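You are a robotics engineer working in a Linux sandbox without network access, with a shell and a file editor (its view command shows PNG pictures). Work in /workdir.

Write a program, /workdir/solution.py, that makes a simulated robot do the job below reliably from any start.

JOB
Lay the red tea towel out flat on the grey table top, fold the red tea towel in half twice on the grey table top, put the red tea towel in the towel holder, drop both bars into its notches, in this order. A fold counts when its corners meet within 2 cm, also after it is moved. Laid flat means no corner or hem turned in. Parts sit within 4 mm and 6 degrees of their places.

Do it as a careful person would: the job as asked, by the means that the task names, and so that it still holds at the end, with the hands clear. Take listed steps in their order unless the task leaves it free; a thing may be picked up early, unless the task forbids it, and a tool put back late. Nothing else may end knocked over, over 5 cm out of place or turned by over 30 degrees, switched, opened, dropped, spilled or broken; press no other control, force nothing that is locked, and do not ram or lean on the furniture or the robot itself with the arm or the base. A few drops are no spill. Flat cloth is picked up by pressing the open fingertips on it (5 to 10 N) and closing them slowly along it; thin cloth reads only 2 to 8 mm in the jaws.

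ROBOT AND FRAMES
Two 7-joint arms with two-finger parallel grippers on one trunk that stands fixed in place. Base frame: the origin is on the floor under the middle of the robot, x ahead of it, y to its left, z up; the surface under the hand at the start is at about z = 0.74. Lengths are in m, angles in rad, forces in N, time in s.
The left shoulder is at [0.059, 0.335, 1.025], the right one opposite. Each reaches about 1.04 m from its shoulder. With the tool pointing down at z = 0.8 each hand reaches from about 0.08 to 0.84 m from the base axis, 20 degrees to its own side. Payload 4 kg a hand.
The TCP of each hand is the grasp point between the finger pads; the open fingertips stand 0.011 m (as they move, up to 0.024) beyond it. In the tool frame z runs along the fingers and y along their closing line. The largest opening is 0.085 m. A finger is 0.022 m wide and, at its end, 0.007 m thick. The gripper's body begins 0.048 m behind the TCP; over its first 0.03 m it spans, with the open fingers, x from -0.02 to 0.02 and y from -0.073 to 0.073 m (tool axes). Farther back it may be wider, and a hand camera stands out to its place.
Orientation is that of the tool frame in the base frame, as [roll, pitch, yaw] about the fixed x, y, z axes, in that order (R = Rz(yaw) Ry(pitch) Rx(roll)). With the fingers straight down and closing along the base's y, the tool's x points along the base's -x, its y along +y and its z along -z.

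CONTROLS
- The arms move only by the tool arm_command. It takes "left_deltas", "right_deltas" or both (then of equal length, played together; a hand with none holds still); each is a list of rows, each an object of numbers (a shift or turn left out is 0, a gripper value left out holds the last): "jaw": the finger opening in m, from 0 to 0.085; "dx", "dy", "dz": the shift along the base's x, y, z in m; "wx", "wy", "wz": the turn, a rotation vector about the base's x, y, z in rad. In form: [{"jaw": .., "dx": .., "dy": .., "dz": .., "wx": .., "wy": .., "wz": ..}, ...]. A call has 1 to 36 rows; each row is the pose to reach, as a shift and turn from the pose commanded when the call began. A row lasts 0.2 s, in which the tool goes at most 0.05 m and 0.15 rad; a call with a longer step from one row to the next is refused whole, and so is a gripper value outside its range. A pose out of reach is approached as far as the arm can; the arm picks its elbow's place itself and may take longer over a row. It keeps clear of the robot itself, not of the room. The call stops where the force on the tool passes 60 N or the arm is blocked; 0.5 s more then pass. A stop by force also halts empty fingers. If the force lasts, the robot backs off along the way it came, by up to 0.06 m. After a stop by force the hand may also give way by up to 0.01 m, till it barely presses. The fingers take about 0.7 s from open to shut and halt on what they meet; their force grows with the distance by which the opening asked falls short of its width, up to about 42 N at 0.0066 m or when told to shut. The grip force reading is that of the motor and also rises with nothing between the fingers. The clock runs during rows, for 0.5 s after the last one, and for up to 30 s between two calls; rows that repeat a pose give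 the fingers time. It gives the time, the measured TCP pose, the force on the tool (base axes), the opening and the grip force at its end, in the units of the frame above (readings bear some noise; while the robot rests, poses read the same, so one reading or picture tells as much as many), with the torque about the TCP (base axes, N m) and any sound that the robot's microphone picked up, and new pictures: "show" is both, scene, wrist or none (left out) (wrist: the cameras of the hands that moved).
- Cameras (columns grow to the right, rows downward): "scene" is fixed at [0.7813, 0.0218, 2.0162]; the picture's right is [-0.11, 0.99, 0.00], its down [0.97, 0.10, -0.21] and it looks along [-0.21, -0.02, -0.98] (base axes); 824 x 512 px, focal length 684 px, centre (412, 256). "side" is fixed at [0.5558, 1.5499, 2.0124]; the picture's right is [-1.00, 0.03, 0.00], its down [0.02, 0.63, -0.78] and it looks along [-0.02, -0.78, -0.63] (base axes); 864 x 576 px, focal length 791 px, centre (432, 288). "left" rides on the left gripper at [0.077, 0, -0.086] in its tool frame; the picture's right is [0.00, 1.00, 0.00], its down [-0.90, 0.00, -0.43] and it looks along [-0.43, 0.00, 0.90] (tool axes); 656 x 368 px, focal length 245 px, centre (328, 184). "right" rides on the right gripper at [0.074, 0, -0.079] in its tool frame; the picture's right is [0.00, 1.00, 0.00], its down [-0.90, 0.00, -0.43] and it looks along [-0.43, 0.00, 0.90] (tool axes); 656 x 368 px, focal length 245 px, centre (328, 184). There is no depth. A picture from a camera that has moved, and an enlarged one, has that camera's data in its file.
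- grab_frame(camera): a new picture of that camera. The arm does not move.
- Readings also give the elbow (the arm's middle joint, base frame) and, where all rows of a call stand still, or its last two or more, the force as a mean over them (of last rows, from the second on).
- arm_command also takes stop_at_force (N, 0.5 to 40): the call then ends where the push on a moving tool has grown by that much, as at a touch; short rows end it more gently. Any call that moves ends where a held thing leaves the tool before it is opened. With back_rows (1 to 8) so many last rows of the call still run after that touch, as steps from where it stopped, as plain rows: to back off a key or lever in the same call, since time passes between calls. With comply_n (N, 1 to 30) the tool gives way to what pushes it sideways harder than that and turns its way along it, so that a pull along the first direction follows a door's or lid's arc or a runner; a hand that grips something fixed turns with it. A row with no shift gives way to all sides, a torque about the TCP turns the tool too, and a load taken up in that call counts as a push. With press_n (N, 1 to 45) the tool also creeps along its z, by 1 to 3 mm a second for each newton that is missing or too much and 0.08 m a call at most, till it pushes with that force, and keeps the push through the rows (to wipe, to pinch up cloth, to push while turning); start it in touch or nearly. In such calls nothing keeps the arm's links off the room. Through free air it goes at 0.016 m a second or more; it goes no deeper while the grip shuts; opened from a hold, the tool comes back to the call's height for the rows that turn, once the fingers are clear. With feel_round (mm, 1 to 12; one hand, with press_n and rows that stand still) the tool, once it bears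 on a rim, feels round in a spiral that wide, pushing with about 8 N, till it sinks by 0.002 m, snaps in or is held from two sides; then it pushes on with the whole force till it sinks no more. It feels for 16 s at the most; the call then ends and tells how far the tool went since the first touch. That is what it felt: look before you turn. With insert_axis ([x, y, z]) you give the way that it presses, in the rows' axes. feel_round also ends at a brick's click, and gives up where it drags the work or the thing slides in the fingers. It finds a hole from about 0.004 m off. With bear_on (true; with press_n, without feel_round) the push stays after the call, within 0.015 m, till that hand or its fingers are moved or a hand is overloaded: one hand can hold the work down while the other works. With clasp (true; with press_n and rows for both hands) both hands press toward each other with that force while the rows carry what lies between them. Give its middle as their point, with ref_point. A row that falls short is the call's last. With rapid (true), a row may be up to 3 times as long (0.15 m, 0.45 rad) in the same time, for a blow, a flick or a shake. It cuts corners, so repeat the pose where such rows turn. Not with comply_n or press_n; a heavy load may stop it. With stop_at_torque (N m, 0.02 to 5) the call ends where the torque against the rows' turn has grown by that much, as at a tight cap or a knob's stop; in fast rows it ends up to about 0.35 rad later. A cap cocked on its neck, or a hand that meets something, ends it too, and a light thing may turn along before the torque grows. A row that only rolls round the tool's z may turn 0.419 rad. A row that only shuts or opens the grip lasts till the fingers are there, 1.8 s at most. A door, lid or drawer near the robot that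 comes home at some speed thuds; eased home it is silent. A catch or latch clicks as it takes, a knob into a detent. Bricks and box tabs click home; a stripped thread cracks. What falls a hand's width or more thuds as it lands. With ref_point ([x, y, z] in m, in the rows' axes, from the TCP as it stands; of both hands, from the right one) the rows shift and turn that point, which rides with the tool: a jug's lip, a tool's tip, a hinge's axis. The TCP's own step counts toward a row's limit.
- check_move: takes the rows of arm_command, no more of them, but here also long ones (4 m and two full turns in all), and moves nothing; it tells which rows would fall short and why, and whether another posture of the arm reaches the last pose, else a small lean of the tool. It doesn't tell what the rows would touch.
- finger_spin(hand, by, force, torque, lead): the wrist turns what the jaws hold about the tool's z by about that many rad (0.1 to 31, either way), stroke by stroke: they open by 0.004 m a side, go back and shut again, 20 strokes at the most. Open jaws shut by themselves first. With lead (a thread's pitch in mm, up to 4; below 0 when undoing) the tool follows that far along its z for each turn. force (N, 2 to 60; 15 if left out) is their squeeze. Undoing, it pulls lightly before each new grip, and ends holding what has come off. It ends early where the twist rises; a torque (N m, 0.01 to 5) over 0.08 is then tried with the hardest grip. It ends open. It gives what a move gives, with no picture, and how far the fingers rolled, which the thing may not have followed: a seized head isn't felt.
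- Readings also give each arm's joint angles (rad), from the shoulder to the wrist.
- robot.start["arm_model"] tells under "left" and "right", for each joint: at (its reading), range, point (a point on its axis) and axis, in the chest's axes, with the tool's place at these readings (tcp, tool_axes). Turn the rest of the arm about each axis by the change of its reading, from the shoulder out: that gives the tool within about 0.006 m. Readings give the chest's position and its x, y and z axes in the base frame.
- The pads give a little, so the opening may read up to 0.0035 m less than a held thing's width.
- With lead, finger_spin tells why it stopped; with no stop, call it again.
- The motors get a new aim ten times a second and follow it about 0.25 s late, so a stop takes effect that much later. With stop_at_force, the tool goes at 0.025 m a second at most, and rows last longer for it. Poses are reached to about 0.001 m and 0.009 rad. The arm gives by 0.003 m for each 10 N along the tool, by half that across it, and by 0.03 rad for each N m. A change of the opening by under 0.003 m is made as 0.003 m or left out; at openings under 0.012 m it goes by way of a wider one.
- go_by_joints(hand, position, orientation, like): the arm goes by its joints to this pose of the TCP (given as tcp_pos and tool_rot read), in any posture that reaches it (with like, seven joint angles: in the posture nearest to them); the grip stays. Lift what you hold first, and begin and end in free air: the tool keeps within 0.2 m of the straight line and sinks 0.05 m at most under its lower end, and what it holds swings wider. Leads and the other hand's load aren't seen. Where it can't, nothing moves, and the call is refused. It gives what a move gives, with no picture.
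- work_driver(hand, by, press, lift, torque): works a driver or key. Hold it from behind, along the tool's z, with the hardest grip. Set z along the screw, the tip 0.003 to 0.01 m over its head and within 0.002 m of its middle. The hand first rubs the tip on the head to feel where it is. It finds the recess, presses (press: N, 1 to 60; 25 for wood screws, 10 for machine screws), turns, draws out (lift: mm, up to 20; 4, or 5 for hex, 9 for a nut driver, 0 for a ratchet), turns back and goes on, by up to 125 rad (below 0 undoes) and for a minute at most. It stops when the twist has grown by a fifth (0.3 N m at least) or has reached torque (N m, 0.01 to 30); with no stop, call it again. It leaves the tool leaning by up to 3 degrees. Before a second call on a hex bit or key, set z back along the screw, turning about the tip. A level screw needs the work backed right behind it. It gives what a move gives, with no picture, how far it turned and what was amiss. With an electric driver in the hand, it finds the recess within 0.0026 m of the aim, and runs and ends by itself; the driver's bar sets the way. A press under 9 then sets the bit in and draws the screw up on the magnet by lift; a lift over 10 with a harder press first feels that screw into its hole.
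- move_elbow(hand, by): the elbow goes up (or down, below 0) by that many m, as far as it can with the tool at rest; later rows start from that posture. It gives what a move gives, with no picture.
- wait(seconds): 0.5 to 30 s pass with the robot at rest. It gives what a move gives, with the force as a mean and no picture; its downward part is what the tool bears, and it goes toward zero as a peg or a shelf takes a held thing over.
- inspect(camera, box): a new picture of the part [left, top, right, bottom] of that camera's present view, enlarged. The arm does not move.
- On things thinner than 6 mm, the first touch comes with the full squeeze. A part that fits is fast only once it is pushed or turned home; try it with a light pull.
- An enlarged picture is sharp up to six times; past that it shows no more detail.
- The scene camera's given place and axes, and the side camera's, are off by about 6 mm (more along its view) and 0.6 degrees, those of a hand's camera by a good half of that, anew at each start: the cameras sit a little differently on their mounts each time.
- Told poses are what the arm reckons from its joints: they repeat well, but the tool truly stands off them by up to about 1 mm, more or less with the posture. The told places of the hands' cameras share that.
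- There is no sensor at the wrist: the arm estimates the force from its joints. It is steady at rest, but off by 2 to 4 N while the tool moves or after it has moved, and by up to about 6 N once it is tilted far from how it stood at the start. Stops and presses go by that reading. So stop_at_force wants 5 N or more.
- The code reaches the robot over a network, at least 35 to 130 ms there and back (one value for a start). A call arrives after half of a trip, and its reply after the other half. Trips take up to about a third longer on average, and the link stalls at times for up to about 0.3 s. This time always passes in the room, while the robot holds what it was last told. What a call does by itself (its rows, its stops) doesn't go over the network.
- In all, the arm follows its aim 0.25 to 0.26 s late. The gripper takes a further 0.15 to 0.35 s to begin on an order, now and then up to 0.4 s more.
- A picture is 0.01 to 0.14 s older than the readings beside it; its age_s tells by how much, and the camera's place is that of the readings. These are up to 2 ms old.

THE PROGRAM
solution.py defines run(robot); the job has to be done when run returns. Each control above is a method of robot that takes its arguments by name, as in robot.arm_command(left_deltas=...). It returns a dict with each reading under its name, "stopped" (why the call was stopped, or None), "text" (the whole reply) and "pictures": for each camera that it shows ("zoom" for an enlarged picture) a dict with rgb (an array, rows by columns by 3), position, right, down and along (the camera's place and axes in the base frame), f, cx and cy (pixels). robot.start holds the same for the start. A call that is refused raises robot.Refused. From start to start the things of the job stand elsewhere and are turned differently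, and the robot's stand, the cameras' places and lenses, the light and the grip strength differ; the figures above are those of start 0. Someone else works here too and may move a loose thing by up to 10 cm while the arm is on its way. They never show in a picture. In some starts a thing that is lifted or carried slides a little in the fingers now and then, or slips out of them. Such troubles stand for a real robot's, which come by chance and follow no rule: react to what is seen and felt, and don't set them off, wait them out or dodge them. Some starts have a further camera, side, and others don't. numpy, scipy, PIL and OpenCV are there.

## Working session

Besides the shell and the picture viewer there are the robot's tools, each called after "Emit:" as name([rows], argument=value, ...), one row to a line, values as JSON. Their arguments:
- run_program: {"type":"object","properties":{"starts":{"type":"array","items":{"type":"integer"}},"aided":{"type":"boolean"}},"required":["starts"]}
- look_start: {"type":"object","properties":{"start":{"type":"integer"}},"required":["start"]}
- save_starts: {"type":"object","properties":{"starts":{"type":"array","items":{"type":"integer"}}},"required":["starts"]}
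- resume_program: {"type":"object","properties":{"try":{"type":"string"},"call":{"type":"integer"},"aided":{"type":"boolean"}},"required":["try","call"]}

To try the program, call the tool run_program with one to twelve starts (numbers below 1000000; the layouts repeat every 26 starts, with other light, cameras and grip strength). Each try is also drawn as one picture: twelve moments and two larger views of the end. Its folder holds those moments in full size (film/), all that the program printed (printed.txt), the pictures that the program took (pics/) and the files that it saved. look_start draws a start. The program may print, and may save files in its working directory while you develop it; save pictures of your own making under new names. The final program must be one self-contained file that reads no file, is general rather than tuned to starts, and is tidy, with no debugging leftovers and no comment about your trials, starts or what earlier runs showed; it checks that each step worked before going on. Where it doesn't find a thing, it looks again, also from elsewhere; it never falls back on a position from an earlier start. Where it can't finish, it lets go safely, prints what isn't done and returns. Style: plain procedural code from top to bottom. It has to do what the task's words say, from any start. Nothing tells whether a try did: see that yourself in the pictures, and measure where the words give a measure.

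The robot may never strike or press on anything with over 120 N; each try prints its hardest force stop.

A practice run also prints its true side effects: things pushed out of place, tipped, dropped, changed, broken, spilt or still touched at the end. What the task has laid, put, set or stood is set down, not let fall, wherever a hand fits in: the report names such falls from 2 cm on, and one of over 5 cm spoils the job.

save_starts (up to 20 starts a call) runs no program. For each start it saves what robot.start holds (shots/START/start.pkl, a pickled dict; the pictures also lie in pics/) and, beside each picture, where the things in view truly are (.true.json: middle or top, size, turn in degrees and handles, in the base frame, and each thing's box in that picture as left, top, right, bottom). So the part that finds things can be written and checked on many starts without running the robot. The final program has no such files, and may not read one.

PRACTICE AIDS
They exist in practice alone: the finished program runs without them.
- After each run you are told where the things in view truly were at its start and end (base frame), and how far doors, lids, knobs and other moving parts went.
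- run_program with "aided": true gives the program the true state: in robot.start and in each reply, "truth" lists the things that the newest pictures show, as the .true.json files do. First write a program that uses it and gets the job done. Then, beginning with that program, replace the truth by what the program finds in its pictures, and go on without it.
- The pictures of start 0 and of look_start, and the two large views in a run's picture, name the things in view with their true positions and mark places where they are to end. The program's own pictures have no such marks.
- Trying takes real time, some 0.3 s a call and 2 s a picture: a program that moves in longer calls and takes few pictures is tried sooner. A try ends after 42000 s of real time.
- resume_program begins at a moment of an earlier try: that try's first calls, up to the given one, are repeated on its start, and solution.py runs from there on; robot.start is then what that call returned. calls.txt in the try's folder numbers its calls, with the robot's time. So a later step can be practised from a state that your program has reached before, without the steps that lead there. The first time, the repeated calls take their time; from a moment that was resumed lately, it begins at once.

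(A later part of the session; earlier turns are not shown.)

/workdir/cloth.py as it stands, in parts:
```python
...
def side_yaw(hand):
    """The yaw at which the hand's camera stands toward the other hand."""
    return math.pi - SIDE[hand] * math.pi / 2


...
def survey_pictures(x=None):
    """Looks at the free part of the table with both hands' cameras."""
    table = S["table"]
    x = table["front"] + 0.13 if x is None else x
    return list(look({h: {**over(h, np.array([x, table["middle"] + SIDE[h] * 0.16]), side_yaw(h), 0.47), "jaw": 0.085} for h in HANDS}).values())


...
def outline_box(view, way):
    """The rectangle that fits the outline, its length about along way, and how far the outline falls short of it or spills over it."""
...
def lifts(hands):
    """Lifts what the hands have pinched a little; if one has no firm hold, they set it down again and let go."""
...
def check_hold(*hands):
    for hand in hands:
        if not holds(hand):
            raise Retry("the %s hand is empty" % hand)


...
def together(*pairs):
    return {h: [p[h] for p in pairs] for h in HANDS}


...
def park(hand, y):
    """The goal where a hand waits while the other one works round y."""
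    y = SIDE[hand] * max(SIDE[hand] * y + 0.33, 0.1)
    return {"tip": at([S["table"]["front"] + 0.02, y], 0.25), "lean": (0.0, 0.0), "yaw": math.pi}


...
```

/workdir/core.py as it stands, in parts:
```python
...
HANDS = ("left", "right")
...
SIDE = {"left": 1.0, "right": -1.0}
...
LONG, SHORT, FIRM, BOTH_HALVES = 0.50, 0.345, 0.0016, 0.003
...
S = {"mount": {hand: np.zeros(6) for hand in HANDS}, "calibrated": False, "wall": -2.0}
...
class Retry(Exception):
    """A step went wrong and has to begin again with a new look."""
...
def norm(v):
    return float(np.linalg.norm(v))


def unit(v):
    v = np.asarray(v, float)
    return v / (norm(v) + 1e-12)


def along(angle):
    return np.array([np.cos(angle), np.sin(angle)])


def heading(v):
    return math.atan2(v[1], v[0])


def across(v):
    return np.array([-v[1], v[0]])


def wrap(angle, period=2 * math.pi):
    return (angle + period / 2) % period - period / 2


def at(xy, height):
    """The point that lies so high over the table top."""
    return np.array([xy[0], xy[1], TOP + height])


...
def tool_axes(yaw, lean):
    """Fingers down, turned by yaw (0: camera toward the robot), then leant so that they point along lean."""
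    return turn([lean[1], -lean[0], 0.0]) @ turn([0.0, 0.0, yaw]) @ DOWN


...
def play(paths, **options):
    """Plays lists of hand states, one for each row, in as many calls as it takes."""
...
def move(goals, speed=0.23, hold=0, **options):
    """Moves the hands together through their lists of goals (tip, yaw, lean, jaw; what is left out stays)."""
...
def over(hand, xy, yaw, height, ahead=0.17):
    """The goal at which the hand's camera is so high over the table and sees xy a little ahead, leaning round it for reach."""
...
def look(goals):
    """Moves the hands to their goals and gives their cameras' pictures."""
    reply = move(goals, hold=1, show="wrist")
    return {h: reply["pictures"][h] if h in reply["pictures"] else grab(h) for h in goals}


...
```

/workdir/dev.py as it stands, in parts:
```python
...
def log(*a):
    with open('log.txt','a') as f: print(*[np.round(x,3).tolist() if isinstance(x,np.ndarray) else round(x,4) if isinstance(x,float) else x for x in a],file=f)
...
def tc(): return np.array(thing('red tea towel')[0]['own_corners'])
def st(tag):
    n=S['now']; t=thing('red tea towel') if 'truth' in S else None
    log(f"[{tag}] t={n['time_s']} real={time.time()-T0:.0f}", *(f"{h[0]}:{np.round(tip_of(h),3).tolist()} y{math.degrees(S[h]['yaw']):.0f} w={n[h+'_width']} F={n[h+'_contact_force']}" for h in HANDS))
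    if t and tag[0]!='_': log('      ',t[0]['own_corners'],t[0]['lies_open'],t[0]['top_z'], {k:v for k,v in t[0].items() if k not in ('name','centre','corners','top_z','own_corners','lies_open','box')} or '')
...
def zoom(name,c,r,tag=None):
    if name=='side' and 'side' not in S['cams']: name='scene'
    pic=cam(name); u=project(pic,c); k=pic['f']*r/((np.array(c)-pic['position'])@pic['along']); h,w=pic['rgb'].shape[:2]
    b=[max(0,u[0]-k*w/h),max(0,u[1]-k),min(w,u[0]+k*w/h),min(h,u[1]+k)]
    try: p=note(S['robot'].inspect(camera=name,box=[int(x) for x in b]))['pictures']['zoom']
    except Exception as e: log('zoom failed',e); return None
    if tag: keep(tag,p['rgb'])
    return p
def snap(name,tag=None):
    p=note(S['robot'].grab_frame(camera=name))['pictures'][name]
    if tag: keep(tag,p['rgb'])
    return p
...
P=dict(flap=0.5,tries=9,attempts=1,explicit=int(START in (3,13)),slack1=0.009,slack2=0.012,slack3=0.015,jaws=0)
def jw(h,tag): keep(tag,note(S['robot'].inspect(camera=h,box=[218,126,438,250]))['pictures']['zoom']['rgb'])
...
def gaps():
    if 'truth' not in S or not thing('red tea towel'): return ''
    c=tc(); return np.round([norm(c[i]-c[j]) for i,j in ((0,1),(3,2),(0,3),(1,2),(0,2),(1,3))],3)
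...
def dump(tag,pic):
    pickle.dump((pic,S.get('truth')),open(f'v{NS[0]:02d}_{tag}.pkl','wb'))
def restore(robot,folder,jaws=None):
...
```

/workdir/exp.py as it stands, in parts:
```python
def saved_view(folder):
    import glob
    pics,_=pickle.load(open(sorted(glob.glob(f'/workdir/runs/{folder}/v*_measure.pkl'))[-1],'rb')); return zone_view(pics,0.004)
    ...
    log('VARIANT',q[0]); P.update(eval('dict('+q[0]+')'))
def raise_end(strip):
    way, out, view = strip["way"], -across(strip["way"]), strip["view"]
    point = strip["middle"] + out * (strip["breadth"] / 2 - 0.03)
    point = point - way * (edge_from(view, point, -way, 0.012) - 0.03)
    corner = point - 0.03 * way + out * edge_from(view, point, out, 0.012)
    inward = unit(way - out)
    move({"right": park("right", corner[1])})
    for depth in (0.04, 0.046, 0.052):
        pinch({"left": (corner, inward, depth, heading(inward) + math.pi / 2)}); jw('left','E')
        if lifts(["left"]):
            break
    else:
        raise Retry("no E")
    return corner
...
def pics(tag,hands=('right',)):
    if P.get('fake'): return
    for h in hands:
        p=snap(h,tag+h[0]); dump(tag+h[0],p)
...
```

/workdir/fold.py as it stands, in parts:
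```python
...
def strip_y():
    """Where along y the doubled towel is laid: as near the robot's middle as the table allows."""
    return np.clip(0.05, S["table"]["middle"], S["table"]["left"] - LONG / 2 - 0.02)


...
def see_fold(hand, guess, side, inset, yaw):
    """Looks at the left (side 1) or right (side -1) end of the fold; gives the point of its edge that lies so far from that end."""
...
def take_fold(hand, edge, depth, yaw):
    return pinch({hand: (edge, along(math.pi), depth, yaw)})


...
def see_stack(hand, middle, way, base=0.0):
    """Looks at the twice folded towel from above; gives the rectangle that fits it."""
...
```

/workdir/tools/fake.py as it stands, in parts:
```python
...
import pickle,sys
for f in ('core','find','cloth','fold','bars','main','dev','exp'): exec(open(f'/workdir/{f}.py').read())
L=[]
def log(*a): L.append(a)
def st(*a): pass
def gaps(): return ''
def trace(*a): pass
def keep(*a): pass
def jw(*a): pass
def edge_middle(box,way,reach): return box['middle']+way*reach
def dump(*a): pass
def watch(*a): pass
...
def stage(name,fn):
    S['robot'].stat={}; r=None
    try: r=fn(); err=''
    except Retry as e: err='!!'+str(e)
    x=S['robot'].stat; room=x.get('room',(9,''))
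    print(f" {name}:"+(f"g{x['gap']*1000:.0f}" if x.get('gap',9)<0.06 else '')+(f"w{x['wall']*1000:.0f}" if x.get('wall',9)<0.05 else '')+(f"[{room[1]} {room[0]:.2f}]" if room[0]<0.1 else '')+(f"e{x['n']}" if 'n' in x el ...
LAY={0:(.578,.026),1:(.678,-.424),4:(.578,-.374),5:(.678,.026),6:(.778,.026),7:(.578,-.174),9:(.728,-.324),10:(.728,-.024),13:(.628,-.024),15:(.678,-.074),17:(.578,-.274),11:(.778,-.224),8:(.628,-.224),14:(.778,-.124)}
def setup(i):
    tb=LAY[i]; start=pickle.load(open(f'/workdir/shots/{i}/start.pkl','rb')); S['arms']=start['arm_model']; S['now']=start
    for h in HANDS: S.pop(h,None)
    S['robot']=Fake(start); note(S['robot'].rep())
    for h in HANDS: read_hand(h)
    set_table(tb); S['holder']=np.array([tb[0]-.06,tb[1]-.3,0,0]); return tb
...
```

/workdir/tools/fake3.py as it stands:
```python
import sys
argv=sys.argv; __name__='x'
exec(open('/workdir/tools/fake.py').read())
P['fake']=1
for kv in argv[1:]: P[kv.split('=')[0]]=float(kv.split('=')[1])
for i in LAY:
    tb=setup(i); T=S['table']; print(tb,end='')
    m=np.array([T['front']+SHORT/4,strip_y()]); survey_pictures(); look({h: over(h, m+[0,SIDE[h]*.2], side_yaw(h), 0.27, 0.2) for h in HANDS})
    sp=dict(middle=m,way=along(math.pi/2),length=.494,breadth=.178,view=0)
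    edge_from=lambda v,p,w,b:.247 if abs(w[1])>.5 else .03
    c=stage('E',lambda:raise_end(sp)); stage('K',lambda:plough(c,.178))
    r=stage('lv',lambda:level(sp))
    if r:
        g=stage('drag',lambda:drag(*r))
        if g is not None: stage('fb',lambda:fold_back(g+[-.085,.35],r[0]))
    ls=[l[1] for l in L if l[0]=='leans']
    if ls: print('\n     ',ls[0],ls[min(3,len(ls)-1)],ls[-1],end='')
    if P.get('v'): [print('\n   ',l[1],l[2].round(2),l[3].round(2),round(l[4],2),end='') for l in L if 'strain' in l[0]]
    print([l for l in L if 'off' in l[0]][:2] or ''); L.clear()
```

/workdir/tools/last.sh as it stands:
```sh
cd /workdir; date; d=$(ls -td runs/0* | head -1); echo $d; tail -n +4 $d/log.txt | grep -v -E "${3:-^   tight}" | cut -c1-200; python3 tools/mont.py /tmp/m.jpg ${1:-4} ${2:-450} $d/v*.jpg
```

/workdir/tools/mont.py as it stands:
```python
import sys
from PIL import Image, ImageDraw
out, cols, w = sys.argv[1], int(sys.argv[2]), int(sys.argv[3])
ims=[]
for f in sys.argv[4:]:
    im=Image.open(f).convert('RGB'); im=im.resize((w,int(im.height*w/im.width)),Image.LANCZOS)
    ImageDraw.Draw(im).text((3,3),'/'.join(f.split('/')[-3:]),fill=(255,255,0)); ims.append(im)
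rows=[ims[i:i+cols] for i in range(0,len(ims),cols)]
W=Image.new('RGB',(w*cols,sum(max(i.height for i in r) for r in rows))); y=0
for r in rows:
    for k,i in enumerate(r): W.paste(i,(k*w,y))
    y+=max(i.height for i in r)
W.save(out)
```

View /tmp/m.jpg

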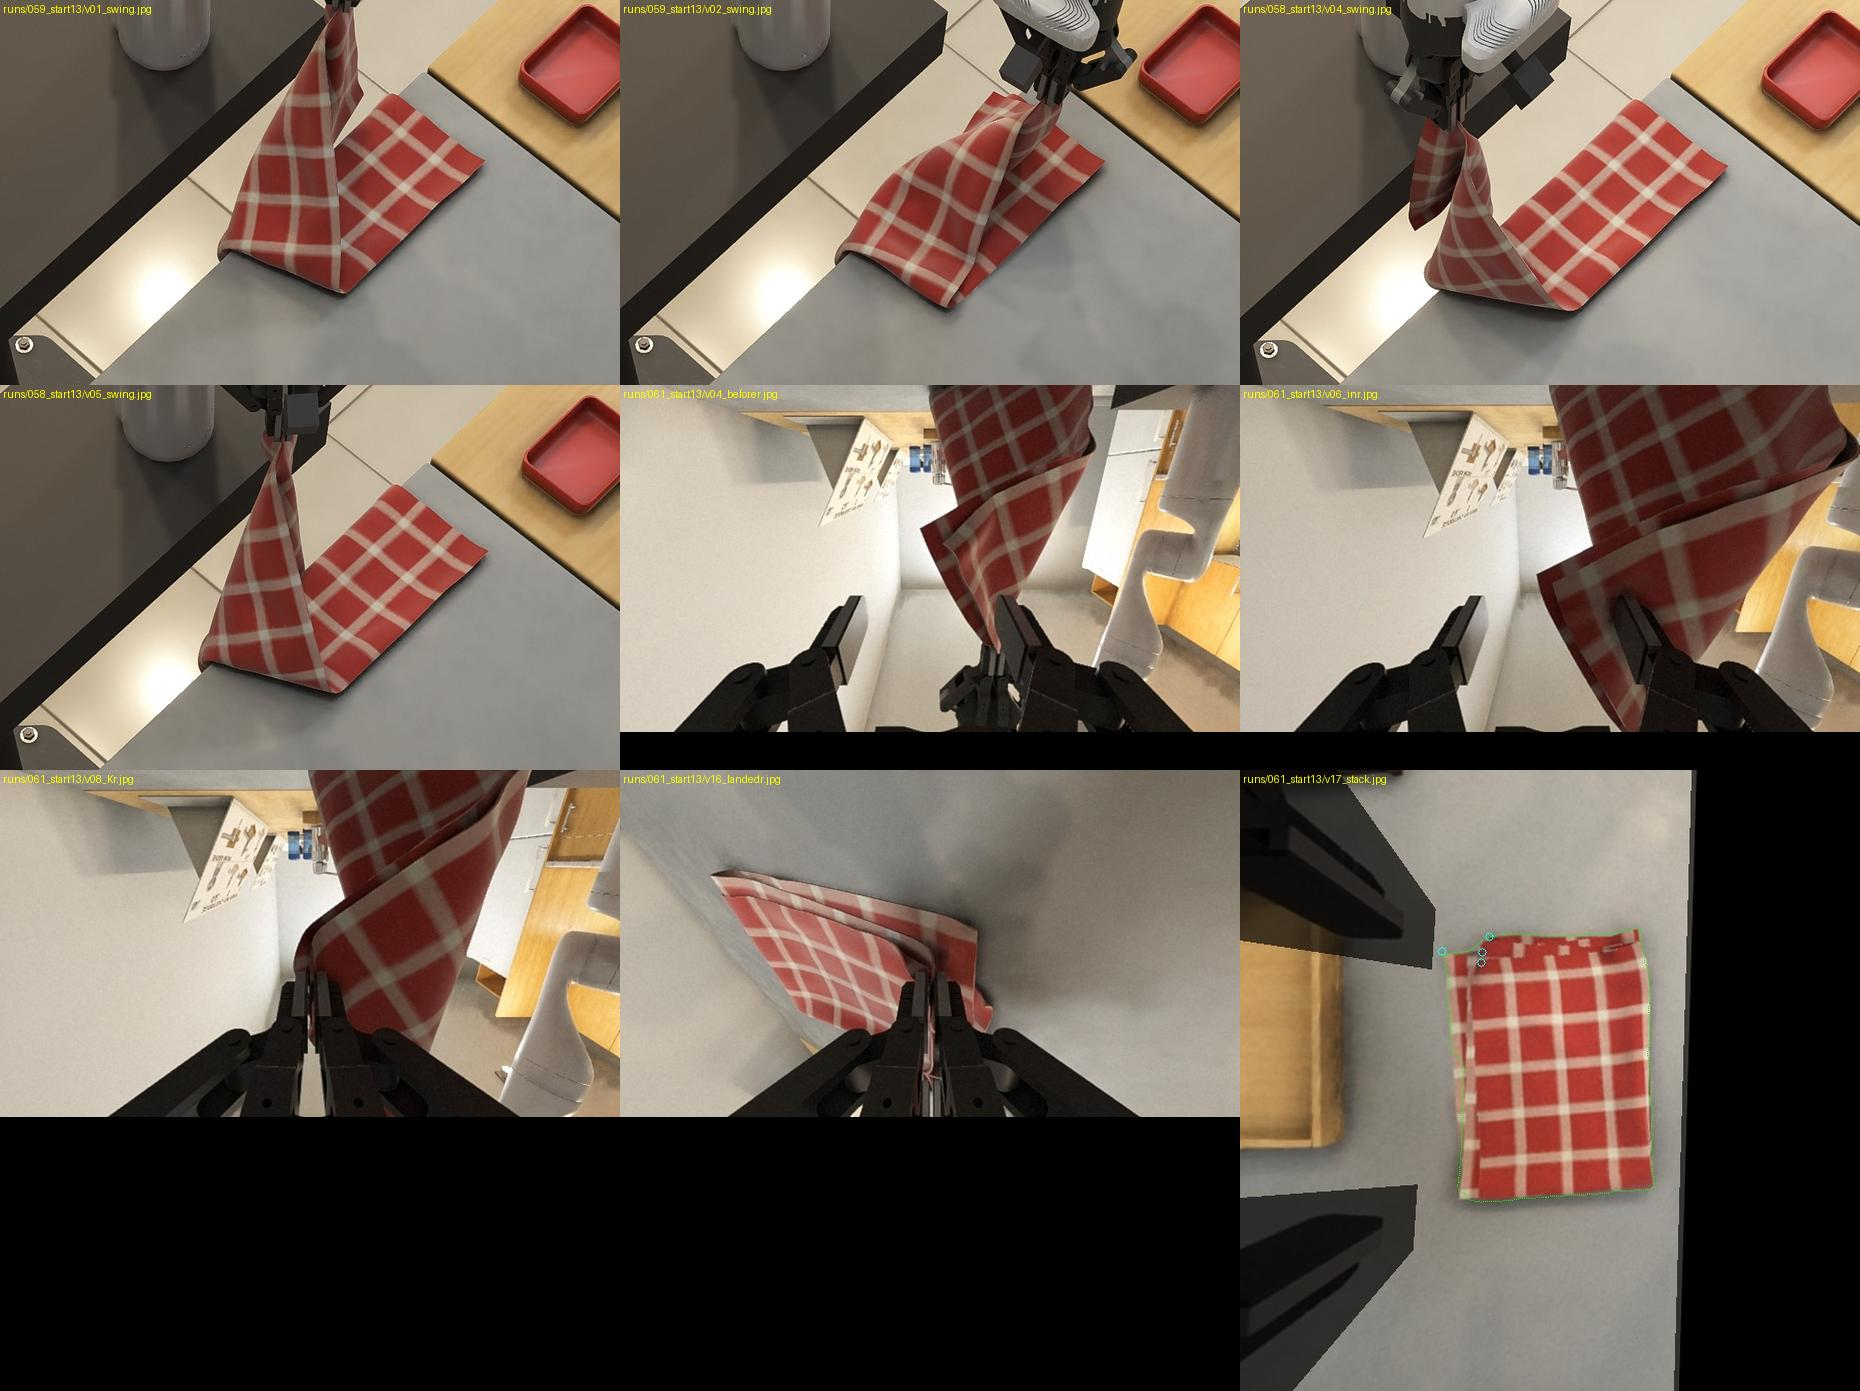

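```bash
cd /workdir && cp exp.py tools/exp_064.py
python3 - <<'E'
s=open('exp.py').read()
head=s[:s.index('def raise_end')]
open('exp.py','w').write(head+'''def pics(tag,hands=('left',)):
    if P.get('fake'): return
    for h in hands:
        p=snap(h,tag+h[0]); dump(tag+h[0],p)
def kpair():
    if P.get('fake'): return np.array([S['right']['tip']+[-0.0,0.05,-0.155]]*2)
    c=tc(); return c[np.argsort(np.linalg.norm(c-S['right']['tip'],axis=1))[:2]]
def krel(tag):
    k=kpair(); log(tag,'K-E',k[0]-S['right']['tip'],k[1]-S['right']['tip'],'lying',lying()[:2])
def lying():
    if P.get('fake'): return P['lying']
    c=tc(); return c[np.argsort(np.linalg.norm(c-S['right']['tip'],axis=1))[2:]].mean(0)
def take_end(strip):
    way, out = strip["way"], -across(strip["way"])
    guess = strip["middle"] + out * strip["breadth"] / 2 - way * (strip["length"] / 2 - 0.018)
    move({"left": park("left", strip["middle"][1])})
    edge = see_fold("right", guess, -1, 0.018, 1.5 * math.pi)
    for depth in (0.024, 0.03, 0.036):
        take_fold("right", edge, depth, 1.5 * math.pi); jw('right','E')
        if lifts(["right"]):
            return S["right"]["tip"][:2]
    raise Retry("no E")
def door(start,u,back,h,angle): return {"tip":at(start+[-back,u],h),"yaw":1.5*math.pi-angle,"lean":(0.,0.)}
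def swing_out(start):
    legs=[door(start,*x) for x in ((0.07,0.06,0.14,0.4),(0.15,0.11,0.2,0.9),(0.23,0.13,0.22,1.57),(0.3,0.13,0.22,2.0),(0.35,0.13,0.215,2.3))]
    move({"right":legs[:3]},speed=0.15,hold=1); krel('mid')
    watch_={"tip":at(start+[-0.13,0.53],0.15),"yaw":math.pi/2,"lean":(0.,-1.1),"jaw":0.085}
    move({"right":legs[3:4],"left":watch_},speed=0.15,hold=1); krel('u30'); pics('u30')
    move({"right":legs[4:]},speed=0.15,hold=2); krel('u35'); pics('u35'); st('flag')
    if not P.get('fake'): zoom('scene',S['right']['tip']-[0,0.03,0.12],0.2,'flag')
def take_flag(corner):
    top=S["right"]["tip"]+0.018*along3(S["right"]["yaw"])
    hem=unit(top-corner); plane=np.r_[along(P['az']),0.]
    inward=unit(-plane-(-plane@hem)*hem)
    pitch=np.clip(math.asin(-inward[2]),0.35,0.7); log('hem',hem,'inward',inward,pitch)
    lean=unit(inward[:2])*(math.pi/2-pitch)
    goal={"tip":corner+0.02*hem+P['kdepth']*inward,"yaw":heading(lean)+math.pi,"lean":lean,"jaw":0.085}
    goal["yaw"]=math.pi/2+wrap(goal["yaw"]-math.pi/2)
    z=tool_axes(goal["yaw"],lean)[:,2]
    move({"left":{**goal,"tip":goal["tip"]-0.075*z}},speed=0.15,hold=1); pics('before')
    move({"left":goal},speed=0.1,hold=1); krel('in'); pics('in')
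    play({"left":[{**S['left'],'jaw':0.085*k} for k in (0.8,0.6,0.4,0.25,0.12,0,0,0)]}); krel('K'); st('K'); pics('K')
    check_hold('left')
    return (S["right"]["tip"]-S["left"]["tip"])@hem
def along3(yaw): return np.r_[along(yaw),0.]
def both(hem_corner,breadth,span,short,h,tilt):
    e=hem_corner+[breadth-0.02,-short]
    return {"right":{"tip":at(e-[0,0.018],h[0]),"yaw":math.pi/2,"lean":(0.,0.)},"left":{"tip":at(e-[span,P['kdepth']-P['arc']],h[1]),"yaw":math.pi,"lean":(0.,-tilt)}}
def land(span,breadth):
    move(both(lying()[:2],breadth,span-0.003,0.13,(0.18,0.18),0.55),speed=0.12,hold=1); st('level'); log('span',span,gaps()); pics('level',HANDS)
    check_hold(*HANDS); c=lying()[:2]
    move(together(*[both(c,breadth,span-0.002,*x) for x in ((0.06,(0.11,0.11),0.6),(0.02,(0.05,0.055),0.7),(0.0,(0.011,0.018),0.7))]),speed=0.1); st('landed'); log(gaps()); pics('landed',HANDS)
    l,r=S['left']['tip'],S['right']['tip']
    move({"left":[{"jaw":0.022,"tip":l+[0,0,0.006]},{},{},{},{"tip":l+[0,0.04,0.012]},{"tip":at(l+[0,0.06,0],0.1)}],
          "right":[{"jaw":0.012,"tip":r+[0.004,0,0.001]},{},{},{},{"tip":at(r+[0.004,0,0],0.05)},{"tip":at(r+[0.004,-0.03,0],0.12)}]}); st('free'); log(gaps())
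    move({"left":park("left",c[1])})
    return c+[breadth/2,-0.125]
P.update(az=math.pi/2,kdepth=0.028,arc=0.005)
''')
open('solution.py','w').write('''for f in ('core','find','cloth','fold','bars','main','dev','exp'): exec(open(f'/workdir/{f}.py').read())
def run(robot):
    restore(robot,'030_start13'); P['jaws']=1
    try:
        box=outline_box(saved_view('030_start13'),[0,1.])
        swing_out(take_end(box))
        middle=land(take_flag(kpair().mean(0)),box['breadth'])
        see_stack('right',middle,along(-math.pi/2)); st('stack')
    except (Trouble,Retry) as why: log('TROUBLE',why)
''')
open('tools/fake3.py','w').write('''import sys
argv=sys.argv; __name__='x'
exec(open('/workdir/tools/fake.py').read())
P['fake']=1
for kv in argv[1:]: P[kv.split('=')[0]]=float(kv.split('=')[1])
cloth_view=lambda *a:1; show=lambda *a,**k:None
for i in LAY:
    tb=setup(i); T=S['table']; print(tb,end='')
    m=np.array([T['front']+SHORT/4,strip_y()]); survey_pictures(); look({h: over(h, m+[0,SIDE[h]*.2], side_yaw(h), 0.27, 0.2) for h in HANDS})
    sp=dict(middle=m,way=along(math.pi/2),length=.494,breadth=.178,view=0); P['lying']=at(m+[-.089,.247],0)
    edge_from=lambda v,p,w,b:.025 if b==0.01 else .053
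    c=stage('E',lambda:take_end(sp)); stage('sw',lambda:swing_out(c))
    s=stage('K',lambda:take_flag(kpair()[0]))
    if s: stage('land',lambda:land(s,.178))
    if P.get('v'): [print('\\n   ',l[1],l[2].round(2),l[3].round(2),round(l[4],2),end='') for l in L if 'strain' in l[0]]
    print([l for l in L if 'off' in l[0] or 'winding' in l[0]][:2] or ''); L.clear()
''')
E
python3 tools/names.py core.py find.py cloth.py fold.py bars.py main.py dev.py exp.py solution.py; python3 tools/fake3.py
```

```text
unused: ['begin', 'drop_bars', 'find_holder', 'find_zone', 'jaws', 'jz', 'next_variant', 'on_plane', 'set_table', 'stow_towel', 'tryit']
(0.578, 0.026) E: sw: K: land:g17
(0.678, -0.424) E:e1 sw: K:e3d9 land:g9
(0.578, -0.374) E:e1 sw: K:[l7 0.08]e2 land:g9e1FLIP
(0.678, 0.026) E: sw: K: land:g17
(0.778, 0.026) E: sw: K: land:g20
(0.578, -0.174) E: sw: K:[l7 0.10]e2 land:g9
(0.728, -0.324) E:e1 sw: K:[l7 0.09]e1 land:g9
(0.728, -0.024) E: sw: K: land:g13
(0.628, -0.024) E: sw: K: land:g12
(0.678, -0.074) E: sw: K:e1 land:g9
(0.578, -0.274) E:e1 sw: K:e2 land:g9
(0.778, -0.224) E:e1d6 sw: K:e1 land:g7e1
(0.628, -0.224) E:e1 sw: K:e1 land:g9
(0.778, -0.124) E: sw: K:e1d4 land:g7e1
```

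```bash
cd /workdir && sed -i 's/"yaw":math.pi,"lean":(0.,-tilt)}}/"yaw":math.pi,"lean":(0.17,-tilt)}}/' exp.py && python3 tools/fake3.py | head -3
```

```text
(0.578, 0.026) E: sw: K: land:g21
(0.678, -0.424) E:e1 sw: K:e3d9 land:g14e2
(0.578, -0.374) E:e1 sw: K:[l7 0.08]e2 land:g14e3Traceback (most recent call last):
  File "/workdir/tools/fake3.py", line 12, in <module>
    c=stage('E',lambda:take_end(sp)); stage('sw',lambda:swing_out(c))
                                      ~~~~~^^^^^^^^^^^^^^^^^^^^^^^^^^
  File "<string>", line 50, in stage
BrokenPipeError: [Errno 32] Broken pipe
Exception ignored on flushing sys.stdout:
BrokenPipeError: [Errno 32] Broken pipe
```

Emit:
resume_program(try="030_start13", call=64, aided=true)

```text
start 13: the program ran to its end; ended at 253 s after 29 calls; force stops 0; side effects: none; picture: runs/065_start13/film.png
truly, at the start (base frame, m): red tea towel middle [0.476, 0.128, 0.765], its own corners [[0.43, 0.209, 0.746], [0.386, 0.098, 0.741], [0.46, 0.003, 0.782], [0.596, 0.232, 0.741]], 19% lying open; grey table top top [0.628, -0.024, 0.74], turned -90.0 degrees; towel holder top [0.568, -0.324, 0.748], turned -90.0 degrees; dark wooden bar middle [0.334, -0.237, 0.751], turned 6.0 degrees; dark wooden bar middle [0.403, -0.319, 0.751], turned -180.0 degrees; towel holder middle [0.568, -0.324, 0.77], turned -90.0 degrees
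truly, at the end (base frame, m): red tea towel middle [0.453, 0.317, 0.744], its own corners [[0.373, 0.435, 0.75], [0.374, 0.433, 0.747], [0.371, 0.427, 0.755], [0.376, 0.442, 0.755]], 26% lying open; grey table top top [0.628, -0.024, 0.74], turned -90.0 degrees; towel holder top [0.568, -0.324, 0.748], turned -90.0 degrees; dark wooden bar middle [0.334, -0.237, 0.751], turned 6.0 degrees; dark wooden bar middle [0.403, -0.319, 0.751], turned -180.0 degrees; tap handle middle [0.478, 0.724, 0.892], turned -90.0 degrees; ribbed cover nut middle [0.518, 0.724, 0.852], turned -90.0 degrees; scaled cartridge middle [0.466, 0.869, 0.774], turned -90.0 degrees; scrap dish middle [0.393, 0.584, 0.751], turned -90.0 degrees; leaflet middle [0.796, 0.724, 0.873], turned -90.0 degrees
```

```bash
cd /workdir && bash tools/last.sh 4 500 '^(leans|   tight)'
```

```text
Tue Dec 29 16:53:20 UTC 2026
runs/065_start13
box [0.456, 0.19] 90.0 0.4936 0.1783 0.0079 0.0062 [0.001, 0.008, 0.003, 0.004] [0.501, 0.19] free 1.0
   elbow left 0.414 -0.2309 -0.227 2.9 None
fold end [0.545, -0.039] [0.548, -0.036]
[shut] t=211.3 real=61 l:[0.39, 0.519, 0.99] y180 w=0.0852 F=[-0.4, -0.4, -0.5] r:[0.527, -0.035, 0.743] y270 w=0.0063 F=[2.1, 0.7, 7.1]
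       [[0.372, 0.436, 0.754], [0.376, 0.431, 0.751], [0.379, -0.06, 0.741], [0.379, -0.055, 0.743]] 0.5 0.755 
mid K-E [-0.037, -0.011, -0.153] [-0.03, -0.013, -0.161] lying [0.372, 0.426]
u30 K-E [-0.042, 0.013, -0.152] [-0.037, 0.007, -0.16] lying [0.372, 0.426]
u35 K-E [-0.038, 0.039, -0.148] [-0.037, 0.028, -0.158] lying [0.372, 0.426]
[flag] t=221.6 real=153 l:[0.394, 0.496, 0.89] y90 w=0.0852 F=[-1.4, -0.4, 0.2] r:[0.394, 0.315, 0.955] y138 w=0.0024 F=[-0.5, -0.1, -0.9]
       [[0.37, 0.428, 0.754], [0.375, 0.423, 0.751], [0.359, 0.343, 0.797], [0.358, 0.354, 0.807]] 0.24 0.967 
hem [0.09, -0.209, 0.974] inward [-0.019, -0.978, -0.208] 0.35
in K-E [-0.031, 0.046, -0.148] [-0.031, 0.035, -0.158] lying [0.372, 0.426]
K K-E [-0.03, 0.049, -0.151] [-0.027, 0.034, -0.158] lying [0.372, 0.426]
[K] t=238.7 real=383 l:[0.368, 0.328, 0.816] y89 w=0.0027 F=[-0.6, 0.5, 0.1] r:[0.394, 0.315, 0.955] y138 w=0.0024 F=[-0.3, 0.2, -0.5]
       [[0.37, 0.428, 0.754], [0.375, 0.423, 0.751], [0.367, 0.349, 0.797], [0.364, 0.364, 0.804]] 0.25 0.967 
[level] t=242.1 real=438 l:[0.395, 0.273, 0.92] y180 w=0.0024 F=[3.7, 0.4, -2.8] r:[0.529, 0.278, 0.92] y90 w=0.0024 F=[-6.4, 1.1, 0.3]
       [[0.37, 0.428, 0.754], [0.375, 0.423, 0.751], [0.37, 0.278, 0.927], [0.37, 0.288, 0.943]] 0.26 0.949 
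span 0.1401 [0.008, 0.019, 0.235, 0.228, 0.229, 0.235]
[landed] t=245.4 real=485 l:[0.394, 0.402, 0.758] y180 w=0.0024 F=[3.9, -0.6, 0.3] r:[0.528, 0.41, 0.753] y90 w=0.0024 F=[-8.2, -1.5, 2.8]
       [[0.373, 0.433, 0.754], [0.377, 0.428, 0.751], [0.368, 0.408, 0.764], [0.369, 0.421, 0.779]] 0.25 0.784 
[0.007, 0.02, 0.028, 0.025, 0.027, 0.03]
[free] t=247.8 real=506 l:[0.39, 0.462, 0.84] y180 w=0.0216 F=[-1.7, -0.3, -1.1] r:[0.538, 0.377, 0.858] y90 w=0.0123 F=[-2.8, 0.8, -0.2]
       [[0.373, 0.435, 0.75], [0.374, 0.433, 0.747], [0.371, 0.427, 0.755], [0.376, 0.442, 0.755]] 0.26 0.759 
[0.004, 0.016, 0.009, 0.01, 0.01, 0.012]
gaps [0.004, 0.016, 0.009, 0.01, 0.01, 0.012]
box [0.455, 0.315] -91.0 0.2489 0.1785 0.006 0.0049 [0.003, 0.004, 0.001, 0.008] [0.256, 0.183] free 1.0
[stack] t=253.3 real=515 l:[0.391, 0.755, 0.99] y180 w=0.0216 F=[-2.4, 0.8, 0.3] r:[0.431, 0.272, 0.948] y180 w=0.0852 F=[-0.7, 1.4, -0.7]
       [[0.373, 0.435, 0.75], [0.374, 0.433, 0.747], [0.371, 0.427, 0.755], [0.376, 0.442, 0.755]] 0.26 0.759 
```

View /tmp/m.jpg

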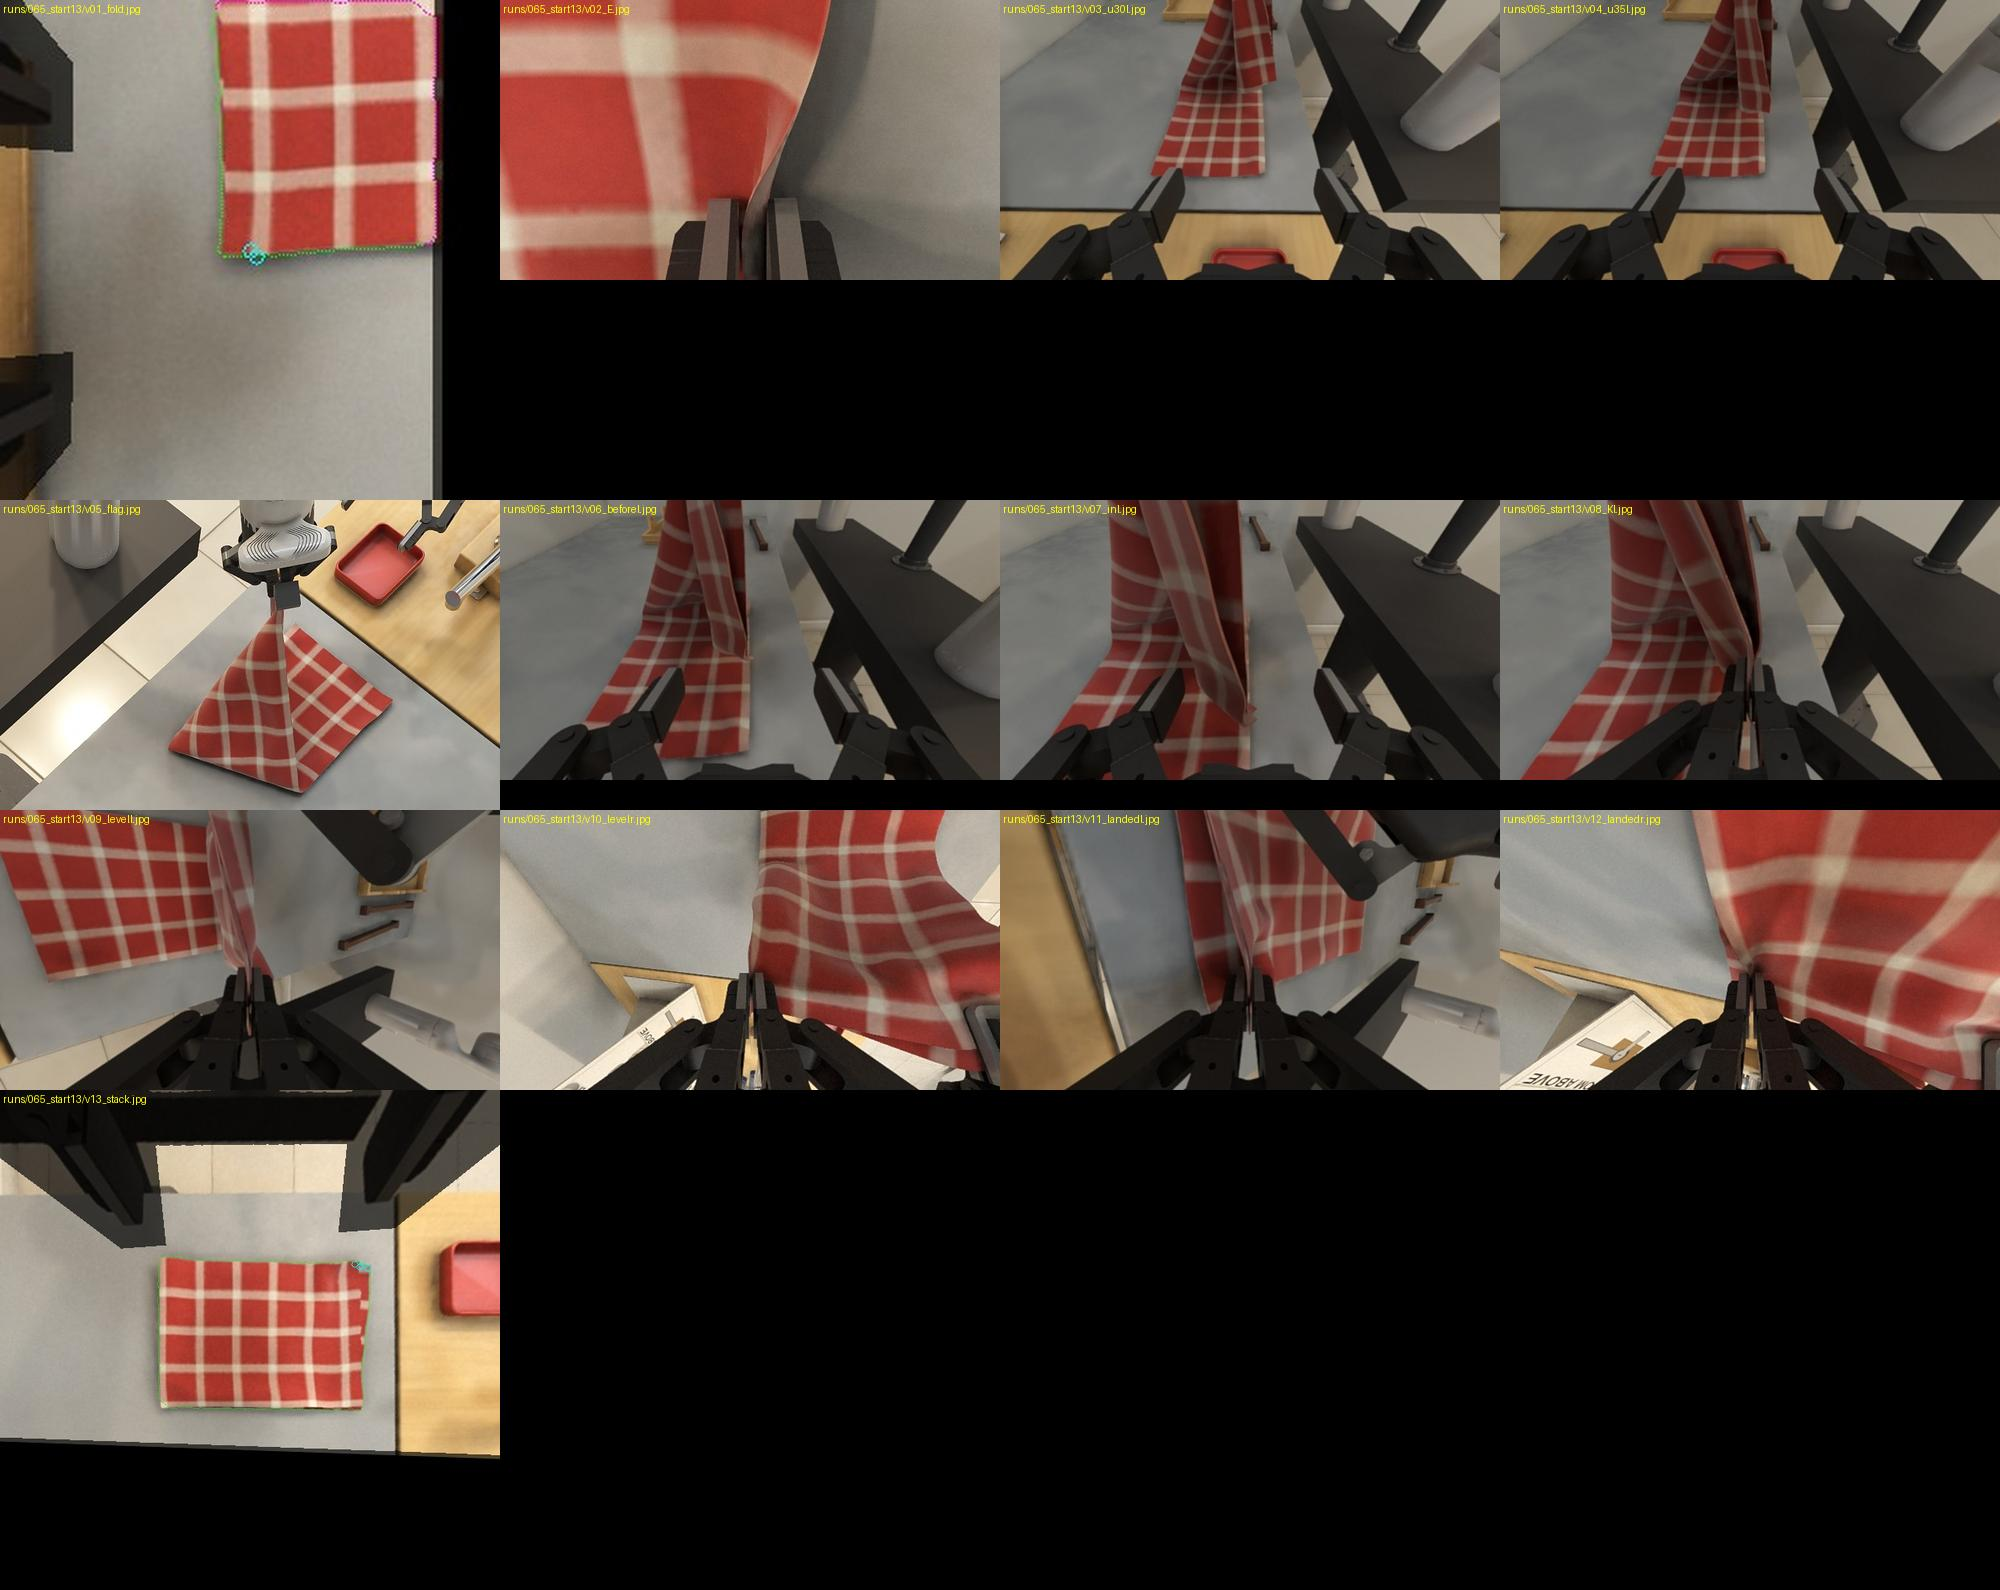

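```bash
cd /workdir
for r in 052 039; do echo == $r;  tail -n +4 runs/${r}_start13/log.txt | grep -v -E '^   (tight|elbow)' | sed -e 's/F=\[[^]]*\]//g' -e 's/t=.*real=[0-9]*//' | cut -c1-170 | head -24; done; tail -32 runs/065_start13/calls.txt | tr '\n' ';'; for d in runs/053_start*; do echo $d; grep -A3 -m1 '^FOLD1' $d/log.txt | tail -2 | cut -c1-170 | grep '\[\['; done
```

```text
== 052
VARIANT x=1
holder [0.568, -0.322, 0.0, 0.0] [0.5682, -0.3229, 0.0047, -0.0026] ('holder', 112, 112, 2e-05) [([0.568, -0.324, 0.77], -90.0, 0)]
gaps [0.006, 0.005, 0.007, 0.014, 0.012, 0.009]
box [0.511, 0.102] -88.2 0.2455 0.1769 0.0052 0.0036 [0.002, 0.001, 0.005, 0.007] [0.252, 0.18] free 1.0
[stack]  l:[0.391, 0.539, 0.989] y180 w=0.0303  r:[0.499, 0.102, 0.953] y180 w=0.0852 
       [[0.422, 0.22, 0.752], [0.422, 0.216, 0.748], [0.425, 0.213, 0.761], [0.424, 0.216, 0.757]] 0.25 0.761 
[shut]  l:[0.391, 0.539, 0.989] y180 w=0.0303  r:[0.516, 0.006, 0.744] y181 w=0.0048 
       [[0.422, 0.218, 0.752], [0.422, 0.214, 0.748], [0.425, 0.212, 0.761], [0.424, 0.214, 0.757]] 0.24 0.782 
[carry]  l:[0.391, 0.539, 0.989] y180 w=0.0303  r:[0.57, -0.056, 0.805] y196 w=0.0045 
       [[0.421, 0.101, 0.752], [0.422, 0.097, 0.748], [0.427, 0.091, 0.761], [0.423, 0.097, 0.757]] 0.21 0.826 
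gaps [0.006, 0.008, 0.007, 0.015, 0.015, 0.009]
[carry]  l:[0.391, 0.539, 0.989] y180 w=0.0303  r:[0.586, -0.204, 0.81] y189 w=0.0045 
       [[0.46, -0.02, 0.752], [0.461, -0.023, 0.748], [0.464, -0.029, 0.761], [0.462, -0.023, 0.756]] 0.22 0.833 
gaps [0.005, 0.008, 0.005, 0.015, 0.013, 0.008]
[carry]  l:[0.391, 0.539, 0.989] y180 w=0.0303  r:[0.57, -0.413, 0.764] y179 w=0.0045 
       [[0.477, -0.192, 0.76], [0.479, -0.193, 0.757], [0.478, -0.205, 0.768], [0.479, -0.193, 0.764]] 0.24 0.793 
gaps [0.004, 0.013, 0.005, 0.016, 0.015, 0.007]
IN
gaps [0.004, 0.013, 0.005, 0.016, 0.015, 0.007]
box [0.567, -0.309] -87.7 0.2457 0.176 0.004 0.0031 [0.002, 0.001, 0.005, 0.006] [0.25, 0.182] free 1.0
[in]  l:[0.391, 0.539, 0.989] y180 w=0.0303  r:[0.556, -0.323, 0.953] y180 w=0.0852 
       [[0.477, -0.192, 0.76], [0.479, -0.193, 0.757], [0.478, -0.205, 0.768], [0.479, -0.193, 0.764]] 0.26 0.768 
== 039
[pat]  l:[0.42, 0.379, 0.942] y180 w=0.0297  r:[0.495, -0.059, 0.739] y264 w=0.0705 
       [[0.469, 0.188, 0.755], [0.48, 0.182, 0.751], [0.473, 0.185, 0.747], [0.472, 0.174, 0.745]] 0.26 0.758 
gaps [0.013, 0.011, 0.017, 0.009, 0.009, 0.013]
[up]  l:[0.42, 0.379, 0.942] y180 w=0.0297  r:[0.494, -0.056, 0.808] y264 w=0.0699 
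       [[0.469, 0.188, 0.755], [0.48, 0.182, 0.751], [0.473, 0.185, 0.747], [0.472, 0.174, 0.745]] 0.26 0.758 
gaps [0.013, 0.011, 0.017, 0.009, 0.009, 0.013]
[pat]  l:[0.42, 0.379, 0.942] y180 w=0.0297  r:[0.564, -0.068, 0.739] y264 w=0.0699 
       [[0.469, 0.187, 0.756], [0.48, 0.182, 0.752], [0.474, 0.185, 0.748], [0.472, 0.173, 0.746]] 0.26 0.758 
gaps [0.013, 0.012, 0.017, 0.008, 0.01, 0.013]
[up]  l:[0.42, 0.379, 0.942] y180 w=0.0297  r:[0.564, -0.063, 0.809] y264 w=0.0699 
       [[0.469, 0.188, 0.756], [0.48, 0.182, 0.752], [0.473, 0.185, 0.748], [0.472, 0.174, 0.745]] 0.26 0.758 
gaps [0.013, 0.011, 0.018, 0.009, 0.009, 0.013]
holder [0.568, -0.322, 0.0, 0.0] [0.568, -0.323, 0.0048, -0.003] ('holder', 112, 112, 1e-05) [([0.568, -0.324, 0.77], -90.0, 0)]
gaps [0.013, 0.011, 0.018, 0.009, 0.009, 0.013]
box [0.543, 0.057] -96.3 0.2527 0.1783 0.0035 0.0033 [0.003, 0.002, 0.002, 0.003] [0.257, 0.183] free 1.0
[shut]  l:[0.42, 0.379, 0.942] y180 w=0.0297  r:[0.534, -0.042, 0.744] y174 w=0.0045 
       [[0.469, 0.189, 0.756], [0.48, 0.184, 0.752], [0.473, 0.188, 0.747], [0.472, 0.176, 0.745]] 0.25 0.766 
[carry]  l:[0.42, 0.379, 0.942] y180 w=0.0297  r:[0.541, -0.06, 0.78] y177 w=0.0039 
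       [[0.465, 0.166, 0.756], [0.476, 0.162, 0.752], [0.469, 0.165, 0.748], [0.469, 0.154, 0.745]] 0.24 0.795 
gaps [0.012, 0.011, 0.017, 0.009, 0.009, 0.013]
[carry]  l:[0.42, 0.379, 0.942] y180 w=0.0297  r:[0.573, -0.207, 0.81] y185 w=0.0039 
       [[0.473, -0.001, 0.756], [0.484, -0.004, 0.752], [0.477, -0.001, 0.748], [0.478, -0.012, 0.746]] 0.23 0.825 
gaps [0.012, 0.011, 0.016, 0.009, 0.009, 0.012]
[carry]  l:[0.42, 0.379, 0.942] y180 w=0.0297  r:[0.57, -0.417, 0.765] y181 w=0.0039 
62 193.9 s arm_command;63 196.0 s arm_command;64 198.1 s arm_command;65 201.0 s go_by_joints;66 204.0 s arm_command;67 206.2 s arm_command;68 208.0 s arm_command;69 211.3 s arm_command;70 211.4 s inspect;71 212.8 s arm_command;72 216.2 s arm_command;73 219.9 s arm_command;74 220.0 s grab_frame;75 221.6 s arm_command;76 221.7 s grab_frame;77 221.8 s grab_frame;78 222.0 s inspect;79 223.6 s arm_command;80 223.7 s grab_frame;81 225.4 s arm_command;82 225.5 s grab_frame;83 238.7 s arm_command;84 238.8 s grab_frame;85 242.1 s arm_command;86 242.2 s grab_frame;87 242.3 s grab_frame;88 245.4 s arm_command;89 245.5 s grab_frame;90 245.6 s grab_frame;91 247.8 s arm_command;92 250.0 s arm_command;93 253.3 s arm_command;runs/053_start0
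       [[0.372, -0.033, 0.753], [0.377, -0.03, 0.751], [0.381, 0.465, 0.741], [0.38, 0.461, 0.742]] 0.5 0.753 
runs/053_start13
       [[0.383, 0.443, 0.75], [0.37, 0.433, 0.743], [0.373, -0.061, 0.741], [0.372, -0.053, 0.742]] 0.51 0.754 
runs/053_start18
       [[0.47, -0.035, 0.741], [0.465, -0.025, 0.741], [0.465, 0.462, 0.744], [0.469, 0.462, 0.744]] 0.5 0.751 
runs/053_start3
runs/053_start7
       [[0.375, -0.216, 0.741], [0.375, -0.214, 0.744], [0.376, 0.282, 0.753], [0.383, 0.27, 0.75]] 0.51 0.755 
runs/053_start9
       [[0.416, 0.105, 0.749], [0.421, 0.1, 0.748], [0.42, -0.394, 0.741], [0.418, -0.39, 0.742]] 0.5 0.753 
```

```bash
cd /workdir && cat >> exp.py <<'E'
def survey_poses(start,poses):
    for u,back,h,angle,ly in poses:
        move({"right":{**door(start,u,back,h,angle),"lean":(0.,ly)}},speed=0.2,hold=2)
        c=tc(); E=S['right']['tip']; k=c[2:].mean(0)-E; e=unit(k); out=unit(np.cross([1.,0,0],e)); d=c[3]-c[2]
        log((u,back,h,angle,ly),'K',k,'d',d,'out %.1f rad %.1f'%(d@out*1000,d@e*1000),'lean',S['right']['lean'],c[0][1].round(3))
E
cat > solution.py <<'E'
for f in ('core','find','cloth','fold','bars','main','dev','exp'): exec(open(f'/workdir/{f}.py').read())
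def run(robot):
    restore(robot,'030_start13'); P['jaws']=1
    try:
        survey_poses(np.array([.527,-.035]),[(.3,.13,.22,2.3,0),(.3,.13,.22,3.0,0),(.35,.13,.215,3.1,0),(.35,.13,.215,3.1,.6),(.35,.13,.215,3.6,.6),(.35,.13,.215,2.3,.6),(.35,.13,.215,2.3,0),
          (.33,.2,.2,2.3,0),(.33,.2,.2,3.0,0),(.33,.2,.2,3.0,.6),(.4,.17,.19,3.0,.6),(.4,.08,.21,3.0,.6),(.4,.13,.28,3.0,.6),(.33,.13,.28,3.0,.6),(.3,.13,.22,3.0,.6),(.35,.13,.215,3.1,.6)])
    except (Trouble,Retry) as why: log('TROUBLE',why)
E
```

```text
(no output)
```

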